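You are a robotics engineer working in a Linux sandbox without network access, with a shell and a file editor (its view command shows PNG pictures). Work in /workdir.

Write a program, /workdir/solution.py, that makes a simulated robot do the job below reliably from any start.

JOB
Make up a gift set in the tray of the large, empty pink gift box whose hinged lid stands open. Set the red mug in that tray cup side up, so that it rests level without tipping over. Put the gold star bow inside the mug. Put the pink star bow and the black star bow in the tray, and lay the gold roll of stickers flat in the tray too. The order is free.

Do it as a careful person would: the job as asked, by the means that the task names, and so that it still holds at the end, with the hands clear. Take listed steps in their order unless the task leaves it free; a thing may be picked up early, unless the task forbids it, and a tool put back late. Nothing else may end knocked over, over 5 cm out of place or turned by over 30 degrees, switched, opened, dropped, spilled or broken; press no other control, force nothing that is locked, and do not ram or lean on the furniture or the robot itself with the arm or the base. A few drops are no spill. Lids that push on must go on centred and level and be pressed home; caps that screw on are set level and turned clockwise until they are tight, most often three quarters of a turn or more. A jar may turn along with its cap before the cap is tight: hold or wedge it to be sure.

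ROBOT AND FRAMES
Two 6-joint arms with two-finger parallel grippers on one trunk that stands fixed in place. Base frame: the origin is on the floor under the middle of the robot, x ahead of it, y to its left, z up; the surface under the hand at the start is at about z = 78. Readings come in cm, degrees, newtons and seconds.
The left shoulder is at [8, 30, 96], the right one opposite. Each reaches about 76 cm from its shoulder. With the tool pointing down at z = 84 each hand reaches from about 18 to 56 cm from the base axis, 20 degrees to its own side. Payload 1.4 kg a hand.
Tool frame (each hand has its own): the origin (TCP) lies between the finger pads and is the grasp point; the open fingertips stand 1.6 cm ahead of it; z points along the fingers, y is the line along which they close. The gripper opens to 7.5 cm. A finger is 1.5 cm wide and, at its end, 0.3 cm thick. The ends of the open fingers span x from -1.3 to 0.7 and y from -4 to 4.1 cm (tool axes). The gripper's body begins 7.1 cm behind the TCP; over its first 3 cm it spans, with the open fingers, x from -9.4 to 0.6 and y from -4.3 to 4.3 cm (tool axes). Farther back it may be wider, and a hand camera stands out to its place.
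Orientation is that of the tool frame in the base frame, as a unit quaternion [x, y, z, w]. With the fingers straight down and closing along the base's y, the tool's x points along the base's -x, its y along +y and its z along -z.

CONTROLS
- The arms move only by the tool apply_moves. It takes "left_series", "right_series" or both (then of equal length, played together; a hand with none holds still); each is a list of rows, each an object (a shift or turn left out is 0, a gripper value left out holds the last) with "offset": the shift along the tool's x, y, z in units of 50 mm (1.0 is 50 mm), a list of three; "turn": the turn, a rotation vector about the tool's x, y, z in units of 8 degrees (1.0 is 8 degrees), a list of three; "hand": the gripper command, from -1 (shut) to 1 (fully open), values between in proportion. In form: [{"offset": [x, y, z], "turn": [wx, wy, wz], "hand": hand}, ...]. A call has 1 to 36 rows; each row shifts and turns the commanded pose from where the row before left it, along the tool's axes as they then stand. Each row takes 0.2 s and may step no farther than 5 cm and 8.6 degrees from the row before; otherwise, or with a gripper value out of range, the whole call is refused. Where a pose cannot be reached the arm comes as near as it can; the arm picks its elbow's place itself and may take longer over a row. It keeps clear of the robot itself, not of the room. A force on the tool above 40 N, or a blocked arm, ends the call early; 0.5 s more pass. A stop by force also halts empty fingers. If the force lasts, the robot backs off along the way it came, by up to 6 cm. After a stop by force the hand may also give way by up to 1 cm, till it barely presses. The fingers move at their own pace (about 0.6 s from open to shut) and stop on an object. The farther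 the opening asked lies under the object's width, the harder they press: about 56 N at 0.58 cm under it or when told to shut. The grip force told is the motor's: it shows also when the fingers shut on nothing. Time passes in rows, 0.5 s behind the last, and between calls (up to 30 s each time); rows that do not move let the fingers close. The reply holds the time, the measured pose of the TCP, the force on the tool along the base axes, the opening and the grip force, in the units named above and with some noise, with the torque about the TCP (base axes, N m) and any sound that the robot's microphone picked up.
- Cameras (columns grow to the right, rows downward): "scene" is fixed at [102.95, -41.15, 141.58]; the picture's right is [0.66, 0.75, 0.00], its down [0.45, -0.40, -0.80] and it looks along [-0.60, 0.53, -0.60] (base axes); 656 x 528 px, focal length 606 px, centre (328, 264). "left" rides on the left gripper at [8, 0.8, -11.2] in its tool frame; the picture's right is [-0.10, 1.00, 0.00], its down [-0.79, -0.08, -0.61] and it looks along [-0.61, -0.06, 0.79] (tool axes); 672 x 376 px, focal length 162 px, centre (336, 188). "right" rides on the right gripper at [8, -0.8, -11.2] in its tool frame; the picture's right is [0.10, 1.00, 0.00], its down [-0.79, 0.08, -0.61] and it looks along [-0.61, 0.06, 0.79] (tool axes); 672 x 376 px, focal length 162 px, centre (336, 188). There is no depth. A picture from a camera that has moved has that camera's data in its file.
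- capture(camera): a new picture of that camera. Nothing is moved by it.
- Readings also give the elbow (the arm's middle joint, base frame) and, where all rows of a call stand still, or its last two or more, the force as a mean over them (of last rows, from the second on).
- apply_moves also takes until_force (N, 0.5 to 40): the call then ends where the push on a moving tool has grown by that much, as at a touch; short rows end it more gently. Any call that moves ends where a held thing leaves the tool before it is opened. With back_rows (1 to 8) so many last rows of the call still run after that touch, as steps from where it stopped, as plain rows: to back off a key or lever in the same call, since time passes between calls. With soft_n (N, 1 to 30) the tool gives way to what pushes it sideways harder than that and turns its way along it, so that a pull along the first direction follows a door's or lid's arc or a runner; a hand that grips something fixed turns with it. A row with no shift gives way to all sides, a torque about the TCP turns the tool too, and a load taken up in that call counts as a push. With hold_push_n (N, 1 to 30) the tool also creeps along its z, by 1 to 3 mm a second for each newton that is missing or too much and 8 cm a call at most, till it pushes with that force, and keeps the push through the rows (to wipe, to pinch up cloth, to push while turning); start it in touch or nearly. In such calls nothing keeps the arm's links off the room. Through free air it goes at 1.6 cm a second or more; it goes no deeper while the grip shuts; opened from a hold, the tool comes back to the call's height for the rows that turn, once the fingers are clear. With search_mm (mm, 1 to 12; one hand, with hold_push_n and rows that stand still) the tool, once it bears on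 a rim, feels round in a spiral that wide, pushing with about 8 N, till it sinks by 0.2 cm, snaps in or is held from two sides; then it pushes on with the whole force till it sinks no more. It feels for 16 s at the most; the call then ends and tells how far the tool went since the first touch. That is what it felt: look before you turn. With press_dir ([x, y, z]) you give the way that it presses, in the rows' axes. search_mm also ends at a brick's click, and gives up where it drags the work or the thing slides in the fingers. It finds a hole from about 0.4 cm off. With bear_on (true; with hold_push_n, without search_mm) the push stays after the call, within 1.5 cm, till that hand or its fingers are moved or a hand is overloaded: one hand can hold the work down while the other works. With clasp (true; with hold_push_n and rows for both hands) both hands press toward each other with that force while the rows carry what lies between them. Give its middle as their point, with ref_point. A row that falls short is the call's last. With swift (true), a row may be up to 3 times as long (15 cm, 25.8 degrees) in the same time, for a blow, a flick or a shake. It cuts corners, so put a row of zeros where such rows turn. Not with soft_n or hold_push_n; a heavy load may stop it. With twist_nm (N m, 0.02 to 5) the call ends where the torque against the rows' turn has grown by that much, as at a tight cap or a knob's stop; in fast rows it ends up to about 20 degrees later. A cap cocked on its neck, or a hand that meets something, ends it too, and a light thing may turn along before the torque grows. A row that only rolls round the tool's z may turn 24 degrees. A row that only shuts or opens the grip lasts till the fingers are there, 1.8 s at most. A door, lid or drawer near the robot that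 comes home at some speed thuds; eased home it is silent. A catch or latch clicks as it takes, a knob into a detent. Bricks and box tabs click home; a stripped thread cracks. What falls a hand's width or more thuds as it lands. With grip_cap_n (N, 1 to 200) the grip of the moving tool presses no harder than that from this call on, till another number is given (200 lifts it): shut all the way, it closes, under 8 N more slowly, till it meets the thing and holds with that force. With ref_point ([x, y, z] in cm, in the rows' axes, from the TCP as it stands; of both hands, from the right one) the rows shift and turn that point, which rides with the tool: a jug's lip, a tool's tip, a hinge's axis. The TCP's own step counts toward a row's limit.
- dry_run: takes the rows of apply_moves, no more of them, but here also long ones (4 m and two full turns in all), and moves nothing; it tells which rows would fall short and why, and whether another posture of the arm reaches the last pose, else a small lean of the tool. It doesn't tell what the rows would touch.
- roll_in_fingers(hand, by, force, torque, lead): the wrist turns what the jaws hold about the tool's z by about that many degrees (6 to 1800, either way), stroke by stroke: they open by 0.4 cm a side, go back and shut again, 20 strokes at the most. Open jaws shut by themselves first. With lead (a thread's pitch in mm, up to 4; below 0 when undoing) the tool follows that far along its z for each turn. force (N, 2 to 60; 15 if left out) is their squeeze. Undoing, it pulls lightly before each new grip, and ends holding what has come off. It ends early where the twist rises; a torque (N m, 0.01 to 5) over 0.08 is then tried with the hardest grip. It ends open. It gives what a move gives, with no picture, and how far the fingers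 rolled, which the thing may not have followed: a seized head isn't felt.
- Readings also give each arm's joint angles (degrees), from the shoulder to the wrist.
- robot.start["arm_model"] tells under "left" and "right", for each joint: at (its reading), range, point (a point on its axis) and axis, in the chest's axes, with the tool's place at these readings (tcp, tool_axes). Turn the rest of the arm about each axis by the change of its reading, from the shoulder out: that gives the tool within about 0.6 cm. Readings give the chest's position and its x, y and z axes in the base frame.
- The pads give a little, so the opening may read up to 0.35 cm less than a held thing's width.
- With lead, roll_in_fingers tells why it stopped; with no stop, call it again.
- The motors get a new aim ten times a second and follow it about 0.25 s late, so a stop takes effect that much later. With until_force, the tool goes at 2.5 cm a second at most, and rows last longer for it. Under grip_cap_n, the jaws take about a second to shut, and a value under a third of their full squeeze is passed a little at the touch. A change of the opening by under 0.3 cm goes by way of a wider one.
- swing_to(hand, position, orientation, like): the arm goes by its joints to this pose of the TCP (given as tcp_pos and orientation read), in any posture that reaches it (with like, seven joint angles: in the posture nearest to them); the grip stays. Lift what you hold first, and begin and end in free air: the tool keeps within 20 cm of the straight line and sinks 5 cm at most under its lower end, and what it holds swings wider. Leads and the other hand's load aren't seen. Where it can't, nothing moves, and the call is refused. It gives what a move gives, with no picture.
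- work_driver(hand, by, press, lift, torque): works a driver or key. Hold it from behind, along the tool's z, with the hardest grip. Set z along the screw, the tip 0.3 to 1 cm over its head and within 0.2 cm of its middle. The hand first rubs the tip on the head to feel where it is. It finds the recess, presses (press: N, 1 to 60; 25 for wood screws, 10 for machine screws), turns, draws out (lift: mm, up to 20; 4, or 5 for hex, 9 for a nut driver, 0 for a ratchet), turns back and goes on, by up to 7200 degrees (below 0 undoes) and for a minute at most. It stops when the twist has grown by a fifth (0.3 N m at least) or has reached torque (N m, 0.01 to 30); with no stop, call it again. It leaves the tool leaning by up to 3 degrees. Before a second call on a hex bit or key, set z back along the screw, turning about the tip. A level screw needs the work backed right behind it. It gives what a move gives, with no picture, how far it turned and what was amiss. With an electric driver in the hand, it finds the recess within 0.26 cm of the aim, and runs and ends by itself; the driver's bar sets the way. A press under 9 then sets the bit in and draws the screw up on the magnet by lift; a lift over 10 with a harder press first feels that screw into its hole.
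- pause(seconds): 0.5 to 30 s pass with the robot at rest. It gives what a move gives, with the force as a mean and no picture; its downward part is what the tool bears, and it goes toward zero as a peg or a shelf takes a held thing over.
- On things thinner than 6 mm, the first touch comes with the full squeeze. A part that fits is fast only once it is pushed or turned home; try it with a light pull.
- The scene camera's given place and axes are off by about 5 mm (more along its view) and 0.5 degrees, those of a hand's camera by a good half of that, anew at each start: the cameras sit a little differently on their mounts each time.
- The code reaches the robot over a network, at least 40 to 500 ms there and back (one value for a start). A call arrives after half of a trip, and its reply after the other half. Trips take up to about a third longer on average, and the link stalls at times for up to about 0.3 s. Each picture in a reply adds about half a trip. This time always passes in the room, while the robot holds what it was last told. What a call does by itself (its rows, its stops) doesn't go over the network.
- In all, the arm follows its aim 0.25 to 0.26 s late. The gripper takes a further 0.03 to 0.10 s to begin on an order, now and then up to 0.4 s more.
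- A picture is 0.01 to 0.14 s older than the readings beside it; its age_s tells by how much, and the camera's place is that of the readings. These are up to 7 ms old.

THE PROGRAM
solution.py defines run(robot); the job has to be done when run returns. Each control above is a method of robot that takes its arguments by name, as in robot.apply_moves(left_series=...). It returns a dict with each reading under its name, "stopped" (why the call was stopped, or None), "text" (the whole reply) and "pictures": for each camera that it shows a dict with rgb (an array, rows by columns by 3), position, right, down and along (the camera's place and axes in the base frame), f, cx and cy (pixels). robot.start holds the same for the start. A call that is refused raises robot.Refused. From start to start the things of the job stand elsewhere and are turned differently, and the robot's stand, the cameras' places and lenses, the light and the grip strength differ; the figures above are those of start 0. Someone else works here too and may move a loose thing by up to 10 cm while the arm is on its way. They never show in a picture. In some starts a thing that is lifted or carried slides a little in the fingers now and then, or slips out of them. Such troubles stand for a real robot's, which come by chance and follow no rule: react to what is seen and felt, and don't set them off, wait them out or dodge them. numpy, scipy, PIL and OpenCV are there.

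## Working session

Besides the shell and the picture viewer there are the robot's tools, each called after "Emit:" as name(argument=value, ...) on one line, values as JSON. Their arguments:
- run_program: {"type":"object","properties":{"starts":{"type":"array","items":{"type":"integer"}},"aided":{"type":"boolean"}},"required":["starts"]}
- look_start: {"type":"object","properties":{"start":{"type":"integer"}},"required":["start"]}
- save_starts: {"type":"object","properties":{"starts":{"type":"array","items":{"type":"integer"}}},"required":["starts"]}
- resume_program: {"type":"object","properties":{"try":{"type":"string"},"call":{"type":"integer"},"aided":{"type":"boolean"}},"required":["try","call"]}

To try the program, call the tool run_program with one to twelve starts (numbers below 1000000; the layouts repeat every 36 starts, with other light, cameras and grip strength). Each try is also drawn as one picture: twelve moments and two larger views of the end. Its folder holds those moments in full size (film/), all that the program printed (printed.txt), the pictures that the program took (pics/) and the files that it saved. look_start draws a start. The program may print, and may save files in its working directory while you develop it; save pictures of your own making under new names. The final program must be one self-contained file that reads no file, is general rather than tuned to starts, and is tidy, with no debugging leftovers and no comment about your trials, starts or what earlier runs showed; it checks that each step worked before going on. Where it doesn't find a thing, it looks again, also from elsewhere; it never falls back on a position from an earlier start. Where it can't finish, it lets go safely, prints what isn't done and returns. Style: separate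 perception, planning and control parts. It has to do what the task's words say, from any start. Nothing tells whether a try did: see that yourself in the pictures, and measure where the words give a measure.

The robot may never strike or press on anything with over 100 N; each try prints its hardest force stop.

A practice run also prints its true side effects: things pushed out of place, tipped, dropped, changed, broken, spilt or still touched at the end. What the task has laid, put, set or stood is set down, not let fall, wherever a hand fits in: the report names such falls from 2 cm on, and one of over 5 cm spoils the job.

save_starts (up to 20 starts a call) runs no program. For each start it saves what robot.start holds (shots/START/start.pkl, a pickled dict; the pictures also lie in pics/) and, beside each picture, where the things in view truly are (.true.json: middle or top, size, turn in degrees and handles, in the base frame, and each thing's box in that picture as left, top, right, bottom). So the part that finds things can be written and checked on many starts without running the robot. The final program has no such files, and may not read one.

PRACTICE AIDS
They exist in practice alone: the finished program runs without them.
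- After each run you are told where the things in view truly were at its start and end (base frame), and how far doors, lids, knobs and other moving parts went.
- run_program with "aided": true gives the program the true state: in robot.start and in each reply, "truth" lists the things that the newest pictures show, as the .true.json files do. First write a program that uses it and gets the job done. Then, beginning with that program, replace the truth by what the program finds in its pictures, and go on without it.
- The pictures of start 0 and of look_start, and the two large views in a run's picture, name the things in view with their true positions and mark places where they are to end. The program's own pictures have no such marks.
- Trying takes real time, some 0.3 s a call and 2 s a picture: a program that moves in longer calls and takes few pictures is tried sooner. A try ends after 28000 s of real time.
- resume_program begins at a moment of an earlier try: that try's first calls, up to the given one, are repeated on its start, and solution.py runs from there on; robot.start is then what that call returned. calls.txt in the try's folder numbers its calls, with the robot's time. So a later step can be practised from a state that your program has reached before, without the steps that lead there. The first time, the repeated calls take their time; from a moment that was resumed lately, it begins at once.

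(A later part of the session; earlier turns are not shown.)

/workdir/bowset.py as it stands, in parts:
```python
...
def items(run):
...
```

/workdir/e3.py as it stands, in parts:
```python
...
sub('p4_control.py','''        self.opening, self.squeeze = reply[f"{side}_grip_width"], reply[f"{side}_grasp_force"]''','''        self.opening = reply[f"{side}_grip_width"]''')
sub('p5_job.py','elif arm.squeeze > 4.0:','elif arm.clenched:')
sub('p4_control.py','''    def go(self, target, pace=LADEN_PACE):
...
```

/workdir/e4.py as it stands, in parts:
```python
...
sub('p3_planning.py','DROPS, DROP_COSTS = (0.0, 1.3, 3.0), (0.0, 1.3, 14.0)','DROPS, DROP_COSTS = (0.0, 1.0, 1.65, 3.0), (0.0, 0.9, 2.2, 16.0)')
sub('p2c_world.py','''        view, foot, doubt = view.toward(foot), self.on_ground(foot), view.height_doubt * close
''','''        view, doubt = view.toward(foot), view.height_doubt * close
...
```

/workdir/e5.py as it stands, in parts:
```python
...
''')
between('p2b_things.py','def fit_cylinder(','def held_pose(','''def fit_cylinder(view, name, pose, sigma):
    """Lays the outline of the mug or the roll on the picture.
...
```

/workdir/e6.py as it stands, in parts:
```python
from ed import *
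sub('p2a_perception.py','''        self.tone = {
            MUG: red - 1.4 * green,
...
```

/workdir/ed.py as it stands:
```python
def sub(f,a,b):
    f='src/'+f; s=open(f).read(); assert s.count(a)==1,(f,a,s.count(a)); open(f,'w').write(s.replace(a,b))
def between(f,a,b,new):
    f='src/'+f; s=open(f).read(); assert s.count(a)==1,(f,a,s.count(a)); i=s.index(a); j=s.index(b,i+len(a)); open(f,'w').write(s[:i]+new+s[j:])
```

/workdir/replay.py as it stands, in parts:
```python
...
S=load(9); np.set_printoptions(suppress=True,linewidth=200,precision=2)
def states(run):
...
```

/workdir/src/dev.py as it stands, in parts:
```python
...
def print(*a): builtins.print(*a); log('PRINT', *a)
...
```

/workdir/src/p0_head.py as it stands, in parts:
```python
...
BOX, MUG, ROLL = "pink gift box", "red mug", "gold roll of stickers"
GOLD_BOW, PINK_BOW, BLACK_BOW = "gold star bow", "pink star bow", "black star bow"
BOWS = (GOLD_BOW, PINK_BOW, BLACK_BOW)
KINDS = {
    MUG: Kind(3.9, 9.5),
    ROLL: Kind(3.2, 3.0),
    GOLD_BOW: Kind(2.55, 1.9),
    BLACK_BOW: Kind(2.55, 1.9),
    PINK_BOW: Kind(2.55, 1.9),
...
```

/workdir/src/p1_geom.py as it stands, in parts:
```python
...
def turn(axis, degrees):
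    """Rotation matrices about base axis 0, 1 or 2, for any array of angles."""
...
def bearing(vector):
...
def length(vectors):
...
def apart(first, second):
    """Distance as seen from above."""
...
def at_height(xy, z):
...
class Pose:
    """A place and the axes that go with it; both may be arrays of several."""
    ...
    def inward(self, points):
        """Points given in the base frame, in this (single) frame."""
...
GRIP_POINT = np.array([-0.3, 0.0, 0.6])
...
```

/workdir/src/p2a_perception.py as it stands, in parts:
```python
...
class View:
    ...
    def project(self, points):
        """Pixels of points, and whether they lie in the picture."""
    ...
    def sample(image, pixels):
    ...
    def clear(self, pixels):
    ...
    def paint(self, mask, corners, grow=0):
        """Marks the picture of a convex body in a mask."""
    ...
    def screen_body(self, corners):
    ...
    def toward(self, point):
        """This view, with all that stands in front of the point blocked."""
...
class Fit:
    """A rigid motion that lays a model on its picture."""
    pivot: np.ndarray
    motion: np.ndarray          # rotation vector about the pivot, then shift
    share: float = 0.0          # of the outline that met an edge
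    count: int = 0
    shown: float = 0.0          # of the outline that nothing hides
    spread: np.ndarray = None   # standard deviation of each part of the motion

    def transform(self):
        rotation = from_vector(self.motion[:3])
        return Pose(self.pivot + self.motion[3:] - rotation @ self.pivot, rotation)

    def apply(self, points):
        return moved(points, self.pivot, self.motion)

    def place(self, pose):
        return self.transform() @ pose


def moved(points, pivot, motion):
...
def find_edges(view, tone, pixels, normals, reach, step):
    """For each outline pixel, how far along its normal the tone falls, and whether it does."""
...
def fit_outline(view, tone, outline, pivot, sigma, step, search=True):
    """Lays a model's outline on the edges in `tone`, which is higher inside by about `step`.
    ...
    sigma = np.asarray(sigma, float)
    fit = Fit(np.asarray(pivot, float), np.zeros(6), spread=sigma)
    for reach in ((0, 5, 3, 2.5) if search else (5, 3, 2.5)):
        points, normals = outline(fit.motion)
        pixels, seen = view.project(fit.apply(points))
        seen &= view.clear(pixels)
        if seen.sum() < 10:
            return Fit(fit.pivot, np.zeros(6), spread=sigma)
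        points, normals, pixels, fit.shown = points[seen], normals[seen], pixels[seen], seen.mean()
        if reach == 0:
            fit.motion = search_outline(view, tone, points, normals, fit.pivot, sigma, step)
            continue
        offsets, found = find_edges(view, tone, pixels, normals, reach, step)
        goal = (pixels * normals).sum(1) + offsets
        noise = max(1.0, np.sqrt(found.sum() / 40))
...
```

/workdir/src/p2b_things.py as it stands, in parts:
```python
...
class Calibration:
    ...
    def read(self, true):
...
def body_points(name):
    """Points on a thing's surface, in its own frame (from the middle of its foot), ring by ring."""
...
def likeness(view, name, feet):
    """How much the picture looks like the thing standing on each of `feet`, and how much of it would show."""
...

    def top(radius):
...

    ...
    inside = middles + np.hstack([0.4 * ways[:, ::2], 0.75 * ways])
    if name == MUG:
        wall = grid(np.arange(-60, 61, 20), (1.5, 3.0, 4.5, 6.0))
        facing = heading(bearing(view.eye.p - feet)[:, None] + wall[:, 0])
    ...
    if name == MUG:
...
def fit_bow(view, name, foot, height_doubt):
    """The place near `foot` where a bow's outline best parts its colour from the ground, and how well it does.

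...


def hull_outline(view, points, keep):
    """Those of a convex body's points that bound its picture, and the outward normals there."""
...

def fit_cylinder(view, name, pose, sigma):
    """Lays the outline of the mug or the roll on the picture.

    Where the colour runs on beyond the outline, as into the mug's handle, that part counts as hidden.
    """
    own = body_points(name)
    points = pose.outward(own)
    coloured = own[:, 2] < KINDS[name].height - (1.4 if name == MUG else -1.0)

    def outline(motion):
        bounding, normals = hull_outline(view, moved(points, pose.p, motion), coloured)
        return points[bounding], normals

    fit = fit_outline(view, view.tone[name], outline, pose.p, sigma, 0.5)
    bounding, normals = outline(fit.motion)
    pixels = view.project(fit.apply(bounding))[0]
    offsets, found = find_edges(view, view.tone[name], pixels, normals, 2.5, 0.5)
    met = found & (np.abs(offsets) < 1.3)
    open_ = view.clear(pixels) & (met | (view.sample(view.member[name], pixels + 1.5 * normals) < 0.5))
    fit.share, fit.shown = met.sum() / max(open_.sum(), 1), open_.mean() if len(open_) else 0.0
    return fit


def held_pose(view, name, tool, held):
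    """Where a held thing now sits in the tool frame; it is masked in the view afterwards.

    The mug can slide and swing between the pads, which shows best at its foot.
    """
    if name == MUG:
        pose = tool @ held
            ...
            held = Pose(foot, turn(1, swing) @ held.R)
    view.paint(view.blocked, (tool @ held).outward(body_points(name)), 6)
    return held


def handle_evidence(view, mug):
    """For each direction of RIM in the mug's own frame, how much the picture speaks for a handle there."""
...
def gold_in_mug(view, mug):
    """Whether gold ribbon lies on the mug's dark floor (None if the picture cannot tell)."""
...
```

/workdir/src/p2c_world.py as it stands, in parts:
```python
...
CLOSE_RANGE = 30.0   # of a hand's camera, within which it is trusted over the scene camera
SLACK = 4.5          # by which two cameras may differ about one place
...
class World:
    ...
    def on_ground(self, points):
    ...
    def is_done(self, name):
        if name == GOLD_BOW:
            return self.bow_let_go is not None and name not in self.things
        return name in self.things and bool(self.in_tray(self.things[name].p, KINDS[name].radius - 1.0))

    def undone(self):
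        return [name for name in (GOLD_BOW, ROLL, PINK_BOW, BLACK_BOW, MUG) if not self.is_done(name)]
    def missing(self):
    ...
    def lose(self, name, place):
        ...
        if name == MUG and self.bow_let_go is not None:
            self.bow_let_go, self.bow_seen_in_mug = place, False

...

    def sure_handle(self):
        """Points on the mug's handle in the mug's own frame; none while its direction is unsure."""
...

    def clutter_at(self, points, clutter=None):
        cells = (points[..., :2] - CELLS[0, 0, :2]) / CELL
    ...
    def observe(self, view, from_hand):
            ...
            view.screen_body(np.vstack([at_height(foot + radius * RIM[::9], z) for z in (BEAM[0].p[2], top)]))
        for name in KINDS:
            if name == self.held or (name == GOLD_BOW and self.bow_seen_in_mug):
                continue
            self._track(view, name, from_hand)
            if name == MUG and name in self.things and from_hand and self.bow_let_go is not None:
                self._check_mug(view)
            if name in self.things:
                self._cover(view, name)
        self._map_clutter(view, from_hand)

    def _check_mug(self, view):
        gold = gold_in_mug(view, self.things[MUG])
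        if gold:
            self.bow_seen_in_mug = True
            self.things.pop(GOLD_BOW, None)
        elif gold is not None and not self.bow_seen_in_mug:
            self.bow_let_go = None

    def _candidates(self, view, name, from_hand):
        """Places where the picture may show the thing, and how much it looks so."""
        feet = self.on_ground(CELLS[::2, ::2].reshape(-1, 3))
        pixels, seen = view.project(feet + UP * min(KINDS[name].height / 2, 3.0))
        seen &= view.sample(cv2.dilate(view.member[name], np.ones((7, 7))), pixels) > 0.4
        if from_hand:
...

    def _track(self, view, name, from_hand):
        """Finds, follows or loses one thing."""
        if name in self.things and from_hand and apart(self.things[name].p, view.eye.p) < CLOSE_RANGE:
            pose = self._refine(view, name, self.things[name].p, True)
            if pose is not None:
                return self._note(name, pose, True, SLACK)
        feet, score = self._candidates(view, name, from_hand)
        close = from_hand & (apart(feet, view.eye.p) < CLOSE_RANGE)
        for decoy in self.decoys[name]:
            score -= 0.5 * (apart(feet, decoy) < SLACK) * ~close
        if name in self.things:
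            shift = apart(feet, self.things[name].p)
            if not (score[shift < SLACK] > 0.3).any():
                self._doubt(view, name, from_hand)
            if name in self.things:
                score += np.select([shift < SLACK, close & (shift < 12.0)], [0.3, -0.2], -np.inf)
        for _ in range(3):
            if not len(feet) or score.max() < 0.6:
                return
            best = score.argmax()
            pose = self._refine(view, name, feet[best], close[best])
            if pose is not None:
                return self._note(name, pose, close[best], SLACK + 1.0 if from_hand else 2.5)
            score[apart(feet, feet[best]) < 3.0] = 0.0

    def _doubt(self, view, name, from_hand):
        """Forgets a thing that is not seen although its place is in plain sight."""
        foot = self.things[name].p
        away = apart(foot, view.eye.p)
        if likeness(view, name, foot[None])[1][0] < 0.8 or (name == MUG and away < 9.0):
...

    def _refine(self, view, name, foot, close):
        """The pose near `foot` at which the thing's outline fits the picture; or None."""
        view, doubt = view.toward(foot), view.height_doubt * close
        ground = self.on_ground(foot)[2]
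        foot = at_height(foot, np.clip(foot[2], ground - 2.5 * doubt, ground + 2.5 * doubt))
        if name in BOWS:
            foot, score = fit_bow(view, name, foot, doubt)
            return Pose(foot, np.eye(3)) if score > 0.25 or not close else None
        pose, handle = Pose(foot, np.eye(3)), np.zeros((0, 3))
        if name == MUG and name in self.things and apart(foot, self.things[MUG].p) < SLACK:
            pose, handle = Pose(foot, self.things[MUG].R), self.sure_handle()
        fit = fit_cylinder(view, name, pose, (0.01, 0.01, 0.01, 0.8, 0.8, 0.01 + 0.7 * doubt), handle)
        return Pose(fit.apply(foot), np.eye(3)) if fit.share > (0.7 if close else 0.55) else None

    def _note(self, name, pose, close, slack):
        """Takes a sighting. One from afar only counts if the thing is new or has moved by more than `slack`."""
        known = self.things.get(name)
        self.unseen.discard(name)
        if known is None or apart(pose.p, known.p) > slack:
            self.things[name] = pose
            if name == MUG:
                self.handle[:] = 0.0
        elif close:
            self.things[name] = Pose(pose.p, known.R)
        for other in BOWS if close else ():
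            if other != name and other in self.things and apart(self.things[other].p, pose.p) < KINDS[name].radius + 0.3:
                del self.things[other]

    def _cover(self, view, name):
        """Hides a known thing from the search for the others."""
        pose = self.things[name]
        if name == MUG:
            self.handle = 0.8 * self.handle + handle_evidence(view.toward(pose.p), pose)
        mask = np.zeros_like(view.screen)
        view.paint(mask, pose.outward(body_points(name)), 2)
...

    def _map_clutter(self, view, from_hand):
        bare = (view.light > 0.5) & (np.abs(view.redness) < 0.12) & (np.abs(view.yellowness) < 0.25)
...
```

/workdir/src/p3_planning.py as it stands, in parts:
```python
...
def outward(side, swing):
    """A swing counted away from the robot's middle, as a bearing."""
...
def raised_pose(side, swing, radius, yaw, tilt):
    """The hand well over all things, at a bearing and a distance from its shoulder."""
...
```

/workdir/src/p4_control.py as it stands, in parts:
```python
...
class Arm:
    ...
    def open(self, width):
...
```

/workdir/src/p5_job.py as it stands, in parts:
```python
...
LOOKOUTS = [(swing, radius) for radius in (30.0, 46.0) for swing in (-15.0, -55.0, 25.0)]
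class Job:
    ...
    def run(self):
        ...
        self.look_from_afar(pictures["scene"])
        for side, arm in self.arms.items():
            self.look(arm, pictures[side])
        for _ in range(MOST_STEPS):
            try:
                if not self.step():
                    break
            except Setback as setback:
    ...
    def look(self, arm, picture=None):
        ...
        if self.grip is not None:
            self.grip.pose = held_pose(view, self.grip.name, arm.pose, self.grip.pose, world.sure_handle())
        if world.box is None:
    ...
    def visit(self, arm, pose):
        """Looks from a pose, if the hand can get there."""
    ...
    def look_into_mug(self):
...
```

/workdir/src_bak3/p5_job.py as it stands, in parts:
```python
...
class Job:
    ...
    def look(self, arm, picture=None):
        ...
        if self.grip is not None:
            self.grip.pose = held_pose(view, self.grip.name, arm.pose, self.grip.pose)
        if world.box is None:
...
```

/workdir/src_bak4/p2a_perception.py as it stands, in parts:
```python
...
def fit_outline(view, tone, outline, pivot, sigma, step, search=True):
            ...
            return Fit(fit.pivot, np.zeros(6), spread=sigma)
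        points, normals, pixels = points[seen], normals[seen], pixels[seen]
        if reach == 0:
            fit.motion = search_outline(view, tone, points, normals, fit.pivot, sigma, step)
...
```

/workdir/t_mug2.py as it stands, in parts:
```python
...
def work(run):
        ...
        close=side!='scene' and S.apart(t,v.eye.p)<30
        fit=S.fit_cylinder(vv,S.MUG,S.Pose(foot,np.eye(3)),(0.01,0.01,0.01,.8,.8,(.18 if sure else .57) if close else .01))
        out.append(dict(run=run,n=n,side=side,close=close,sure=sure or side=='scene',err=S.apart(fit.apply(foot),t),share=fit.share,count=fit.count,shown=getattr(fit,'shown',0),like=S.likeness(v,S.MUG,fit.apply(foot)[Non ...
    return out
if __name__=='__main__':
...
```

```bash
cd /workdir && cat > e7.py <<'EOF'
from ed import *
sub('p2a_perception.py','''    shown: float = 0.0          # of the outline that nothing hides
''','')
sub('p2a_perception.py','''        points, normals, pixels, fit.shown = points[seen], normals[seen], pixels[seen], seen.mean()
''','''        points, normals, pixels = points[seen], normals[seen], pixels[seen]
''')
between('p2b_things.py','def fit_cylinder(','def held_pose(','''def fit_cylinder(view, name, pose, sigma):
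    """The place of the mug's or the roll's foot at which its outline lies on the picture; or None.

    Where the colour runs on beyond the outline, as into the mug's handle, that part counts as hidden.
    Unless most of the outline shows, it must be met from two opposite sides.
    """
    own = body_points(name)
    points = pose.outward(own)
    coloured = own[:, 2] < KINDS[name].height - (1.4 if name == MUG else -1.0)

    def outline(motion):
        bounding, normals = hull_outline(view, moved(points, pose.p, motion), coloured)
        return points[bounding], normals

    fit = fit_outline(view, view.tone[name], outline, pose.p, sigma, 0.5)
    if fit.count < 10:
        return None
    bounding, normals = outline(fit.motion)
    pixels = view.project(fit.apply(bounding))[0]
    offsets, found = find_edges(view, view.tone[name], pixels, normals, 2.5, 0.5)
    met = found & (np.abs(offsets) < 1.3)
    shown = met | (view.clear(pixels) & (view.sample(view.member[name], pixels + 1.5 * normals) < 0.5))
    opposed = ((normals[met] @ normals[met].T < -0.7).sum(1) >= 3).sum() >= 6
    if met.sum() > (0.55 if opposed else 0.85) * shown.sum() and (opposed or shown.mean() > 0.6):
        return fit.apply(pose.p)
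    return None


''')
between('p2b_things.py','''    if name == MUG:
        pose = tool @ held''','''    view.paint(view.blocked, (tool @ held)''','''    foot = fit_cylinder(view, name, tool @ held, (5.0, 5.0, 0.01, 0.8, 0.8, 0.6)) if name == MUG else None
    if foot is not None:
        foot = np.where([True, False, True], tool.inward(foot), held.p)
        if length(foot - held.p) > 0.7:
            swing = bearing((foot - GRIP_POINT)[::-2]) - bearing((held.p - GRIP_POINT)[::-2])
            held = Pose(foot, turn(1, swing) @ held.R)
''')
sub('p2b_things.py','''near `foot` where a bow's outline best parts its colour from the ground, and how well it does.''','''near `foot` where a bow's outline best parts its colour from the ground, and how well it does.''')
sub('p5_job.py',', self.grip.pose, world.sure_handle())',', self.grip.pose)')
between('p2c_world.py','    def sure_handle(','    def clutter_at(','')
between('p2c_world.py','''        for name in KINDS:
            if name == self.held or''','    def _candidates(','''        for name in KINDS:
            if name == self.held or (name == GOLD_BOW and self.bow_seen_in_mug):
                continue
            foot = self._track(view, name, from_hand)
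            if name not in self.things:
                continue
            pose = self.things[name] if foot is None else Pose(foot, self.things[name].R)
            if name == MUG and foot is not None:
                self.handle = 0.8 * self.handle + handle_evidence(view.toward(foot), pose)
            if name == MUG and from_hand and self.held != GOLD_BOW:
                self._check_mug(view, pose)
            self._cover(view, name, pose)
        self._map_clutter(view, from_hand)

    def _check_mug(self, view, pose):
        gold = gold_in_mug(view, pose)
        if gold:
            self.bow_let_go, self.bow_seen_in_mug = pose.p, True
            self.things.pop(GOLD_BOW, None)
        elif gold is not None and not self.bow_seen_in_mug:
            self.bow_let_go = None

''')
between('p2c_world.py','    def _track(','    def _doubt(','''    def _track(self, view, name, from_hand):
        """Finds, follows or loses one thing; tells where the picture shows its foot, if it does."""
        if name in self.things and from_hand and apart(self.things[name].p, view.eye.p) < CLOSE_RANGE:
            foot = self._refine(view, name, self.things[name].p, True)
            if foot is not None:
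                self._note(name, foot, True, SLACK)
                return foot
        feet, score = self._candidates(view, name, from_hand)
        close = from_hand & (apart(feet, view.eye.p) < CLOSE_RANGE)
        for decoy in self.decoys[name]:
            score -= 0.5 * (apart(feet, decoy) < SLACK) * ~close
        if name in self.things:
            shift = apart(feet, self.things[name].p)
            if not (score[shift < SLACK] > 0.3).any():
                self._doubt(view, name, from_hand)
            if name in self.things:
                score += np.select([shift < SLACK, close & (shift < 12.0)], [0.3, -0.2], -np.inf)
        for _ in range(3):
            if not len(feet) or score.max() < 0.6:
                break
            best = score.argmax()
            foot = self._refine(view, name, feet[best], close[best])
            if foot is not None:
                self._note(name, foot, close[best], SLACK + 1.0 if from_hand else 2.5)
                return foot
            score[apart(feet, feet[best]) < 3.0] = 0.0
        return None

''')
between('p2c_world.py','    def _refine(','    def _map_clutter(','''    def _refine(self, view, name, foot, close):
        """The place near `foot` at which the thing's outline fits the picture; or None."""
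        view, doubt = view.toward(foot), view.height_doubt * close
        ground = self.on_ground(foot)[2]
        foot = at_height(foot, np.clip(foot[2], ground - 2.5 * doubt, ground + 2.5 * doubt))
        if name in BOWS:
            foot, score = fit_bow(view, name, foot, doubt)
            return foot if score > 0.25 or not close else None
        return fit_cylinder(view, name, Pose(foot, np.eye(3)), (0.01, 0.01, 0.01, 0.8, 0.8, 0.01 + 0.7 * doubt))

    def _note(self, name, foot, close, slack):
        """Takes a sighting. One from afar only counts if the thing is new or has moved by more than `slack`."""
        known = self.things.get(name)
        self.unseen.discard(name)
        if known is None or apart(foot, known.p) > slack:
            self.things[name] = Pose(foot, np.eye(3))
            if name == MUG:
                self.handle[:] = 0.0
        elif close:
            self.things[name] = Pose(foot, known.R)
        for other in BOWS if close else ():
            if other != name and other in self.things and apart(self.things[other].p, foot) < KINDS[name].radius + 0.3:
                del self.things[other]

    @staticmethod
    def _cover(view, name, pose):
        """Hides a known thing from the search for the others."""
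        mask = np.zeros_like(view.screen)
        view.paint(mask, pose.outward(body_points(name)), 2)
        for other in BOWS:
            view.member[other] = view.member[other] * (1 - mask)
        view.screen_body(pose.outward(body_points(name)))

''')
sub('p2c_world.py','''        if name == GOLD_BOW:
            self.bow_let_go = None
        return''','''        if name == GOLD_BOW:
            self.bow_let_go = None
        if name == MUG:
            self.bow_seen_in_mug = False
        return''')
sub('p2c_world.py','''            self.bow_let_go, self.bow_seen_in_mug = place, False''','''            self.bow_let_go = place''')
sub('p5_job.py','''        for side, arm in self.arms.items():
            for swing, radius in LOOKOUTS:
                self.visit(arm, raised_pose(side, outward(side, swing), radius, 0.0, radius - 30.0))
                if not self.world.missing():
                    return
''','''        if GOLD_BOW in self.world.missing():
            self.look_into_mug()
        for side, arm in self.arms.items():
            for swing, radius in LOOKOUTS:
                if self.world.missing():
                    self.visit(arm, raised_pose(side, outward(side, swing), radius, 0.0, radius - 30.0))
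''')
EOF
python e7.py; ./build.sh final; python - <<'EOF'
import re
s=open('t_mug2.py').read()
i=s.index("        fit=S.fit_cyl"); j=s.index("    return out")
s=s[:i]+"""        f=S.fit_cylinder(vv,S.MUG,S.Pose(foot,np.eye(3)),(0.01,0.01,0.01,.8,.8,(.18 if sure else .57) if close else .01))
        out.append(dict(run=run,n=n,side=side,close=close,sure=sure or side=='scene',err=None if f is None else round(float(S.apart(f,t)),1),shown=round(float(S.likeness(v,S.MUG,t[None])[1][0]),2),away=int(S.apart(t,v.eye.p))))
"""+s[j:]+"""
    for title,X in (('close sure',[r for r in R if r['close'] and r['sure']]),('close unsure',[r for r in R if r['close'] and not r['sure']]),('far',[r for r in R if not r['close'] and r['side']!='scene']),('scene',[r for r in R if r['side']=='scene'])):
        e=[r['err'] for r in X if r['err'] is not None]; print(title,len(X),len(e),np.percentile(e,[50,90,100]))
    print('wrong',[(r['run'],r['n'],r['side'],r['err'],r['away']) for r in R if r['sure'] and (r['err'] or 0)>1.2])
    print('lost',[(r['run'],r['n'],r['side'],r['shown'],r['away']) for r in R if r['err'] is None and r['shown']>0.6])
"""
open('t_mug2.py','w').write(s)
EOF
python t_mug2.py 016 017 018
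python - <<'EOF'
from replay import *
d,st=states('018_start58'); last=None
for n,side,b,a,T in st:
    bx=[t['centre'] for t in T or [] if t['name']=='large magnetic gift box']
    if bx and bx!=last: print(n,bx); last=bx
EOF
```

```text
2041 solution.py
676
close sure 173 154 [0.4  0.87 1.4 ]
close unsure 50 36 [0.6  1.05 1.5 ]
far 274 128 [0.5  1.13 2.3 ]
scene 179 163 [0.3 0.7 1. ]
wrong [('016_start17', 13, 'left', 1.4, 27), ('018_start49', 132, 'right', 1.5, 37), ('018_start54', 239, 'left', 2.1, 34), ('018_start54', 287, 'left', 1.8, 35), ('018_start54', 335, 'left', 2.2, 34), ('018_start54', 383, 'left', 1.9, 34), ('018_start56', 94, 'right', 1.3, 45), ('018_start56', 155, 'right', 1.3, 23)]
lost [('016_start17', 103, 'right', 0.61, 40), ('016_start19', 41, 'right', 1.0, 7), ('016_start19', 45, 'right', 0.75, 46), ('016_start19', 162, 'right', 1.0, 13), ('016_start21', 127, 'right', 0.68, 44), ('016_start4', 99, 'right', 0.92, 40), ('016_start4', 240, 'right', 1.0, 9), ('016_start9', 122, 'right', 0.61, 43), ('016_start9', 207, 'scene', 1.0, 60), ('016_start9', 210, 'scene', 1.0, 60), ('017_start14', 138, 'scene', 0.61, 74), ('017_start14', 176, 'left', 0.75, 15), ('017_start16', 35, 'left', 1.0, 3), ('017_start21', 202, 'scene', 1.0, 36), ('017_start21', 205, 'scene', 1.0, 36), ('017_start3', 213, 'scene', 1.0, 40), ('017_start3', 216, 'scene', 1.0, 40), ('017_start30', 213, 'scene', 1.0, 40), ('017_start30', 216, 'scene', 1.0, 40), ('017_start4', 69, 'left', 0.82, 41), ('017_start4', 84, 'right', 1.0, 35), ('017_start4', 240, 'right', 1.0, 9), ('018_start42', 77, 'left', 1.0, 8), ('018_start46', 51, 'left', 1.0, 0), ('018_start47', 183, 'scene', 1.0, 78), ('018_start49', 230, 'scene', 1.0, 45), ('018_start54', 38, 'left', 1.0, 4), ('018_start54', 66, 'left', 1.0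, 30), ('018_start54', 106, 'right', 0.75, 40), ('018_start58', 38, 'left', 1.0, 5), ('018_start58', 165, 'scene', 0.75, 65), ('018_start58', 168, 'scene', 0.75, 65)]
0 [[72.0, -14.0, 81.5]]
94 [[71.9, -14.2, 81.5]]
```

```bash
cd /workdir && ./build.sh && wc -l src/*.py solution.py && cat build.sh sm.sh lg.sh
```

```text
2129 solution.py
    88 src/dev.py
    46 src/p0_head.py
   230 src/p1_geom.py
   322 src/p2a_perception.py
   236 src/p2b_things.py
   241 src/p2c_world.py
   491 src/p3_planning.py
   172 src/p4_control.py
   303 src/p5_job.py
  2129 solution.py
  4258 total
#!/bin/bash
# build.sh [final|extra.py]
cd /workdir; cat src/p*.py > solution.py
if [ "$1" != final ]; then cat src/dev.py >> solution.py; [ -n "$1" ] && cat "$1" >> solution.py; fi
python -m pyflakes solution.py 2>/dev/null; python -c "import ast;ast.parse(open('solution.py').read())"; wc -l solution.py
# summary of a run: sm.sh 012_start3
awk '{ if (match($0,/\[[0-9]+\]/)) { n=substr($0,RSTART+1,RLENGTH-2)+0 } if ($0 ~ /^(PICK|PRINT|SEARCH|INSPECT|GOLD|cpu|Trace)/ || $0 ~ /ANCHOR/) print n, $0 }' runs/$1/log.txt | sed -E 's/ +/ /g; s/\[ /[/g; s/\. /  /g; s/\.\]/]/g; s/ +/ /g' | cut -c1-130
# usage: lg.sh run start from to [width]
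awk -v a=$3 -v b=$4 '{ if (match($0,/\[[0-9]+\]/)) { n=substr($0,RSTART+1,RLENGTH-2)+0 } if (n>=a && n<=b) print }' runs/$1_start$2/log.txt | sed -E 's/ +/ /g; s/\[ /[/g; s/\. /  /g; s/\.\]/]/g; s/ +/ /g' | cut -c1-${5:-170}
```

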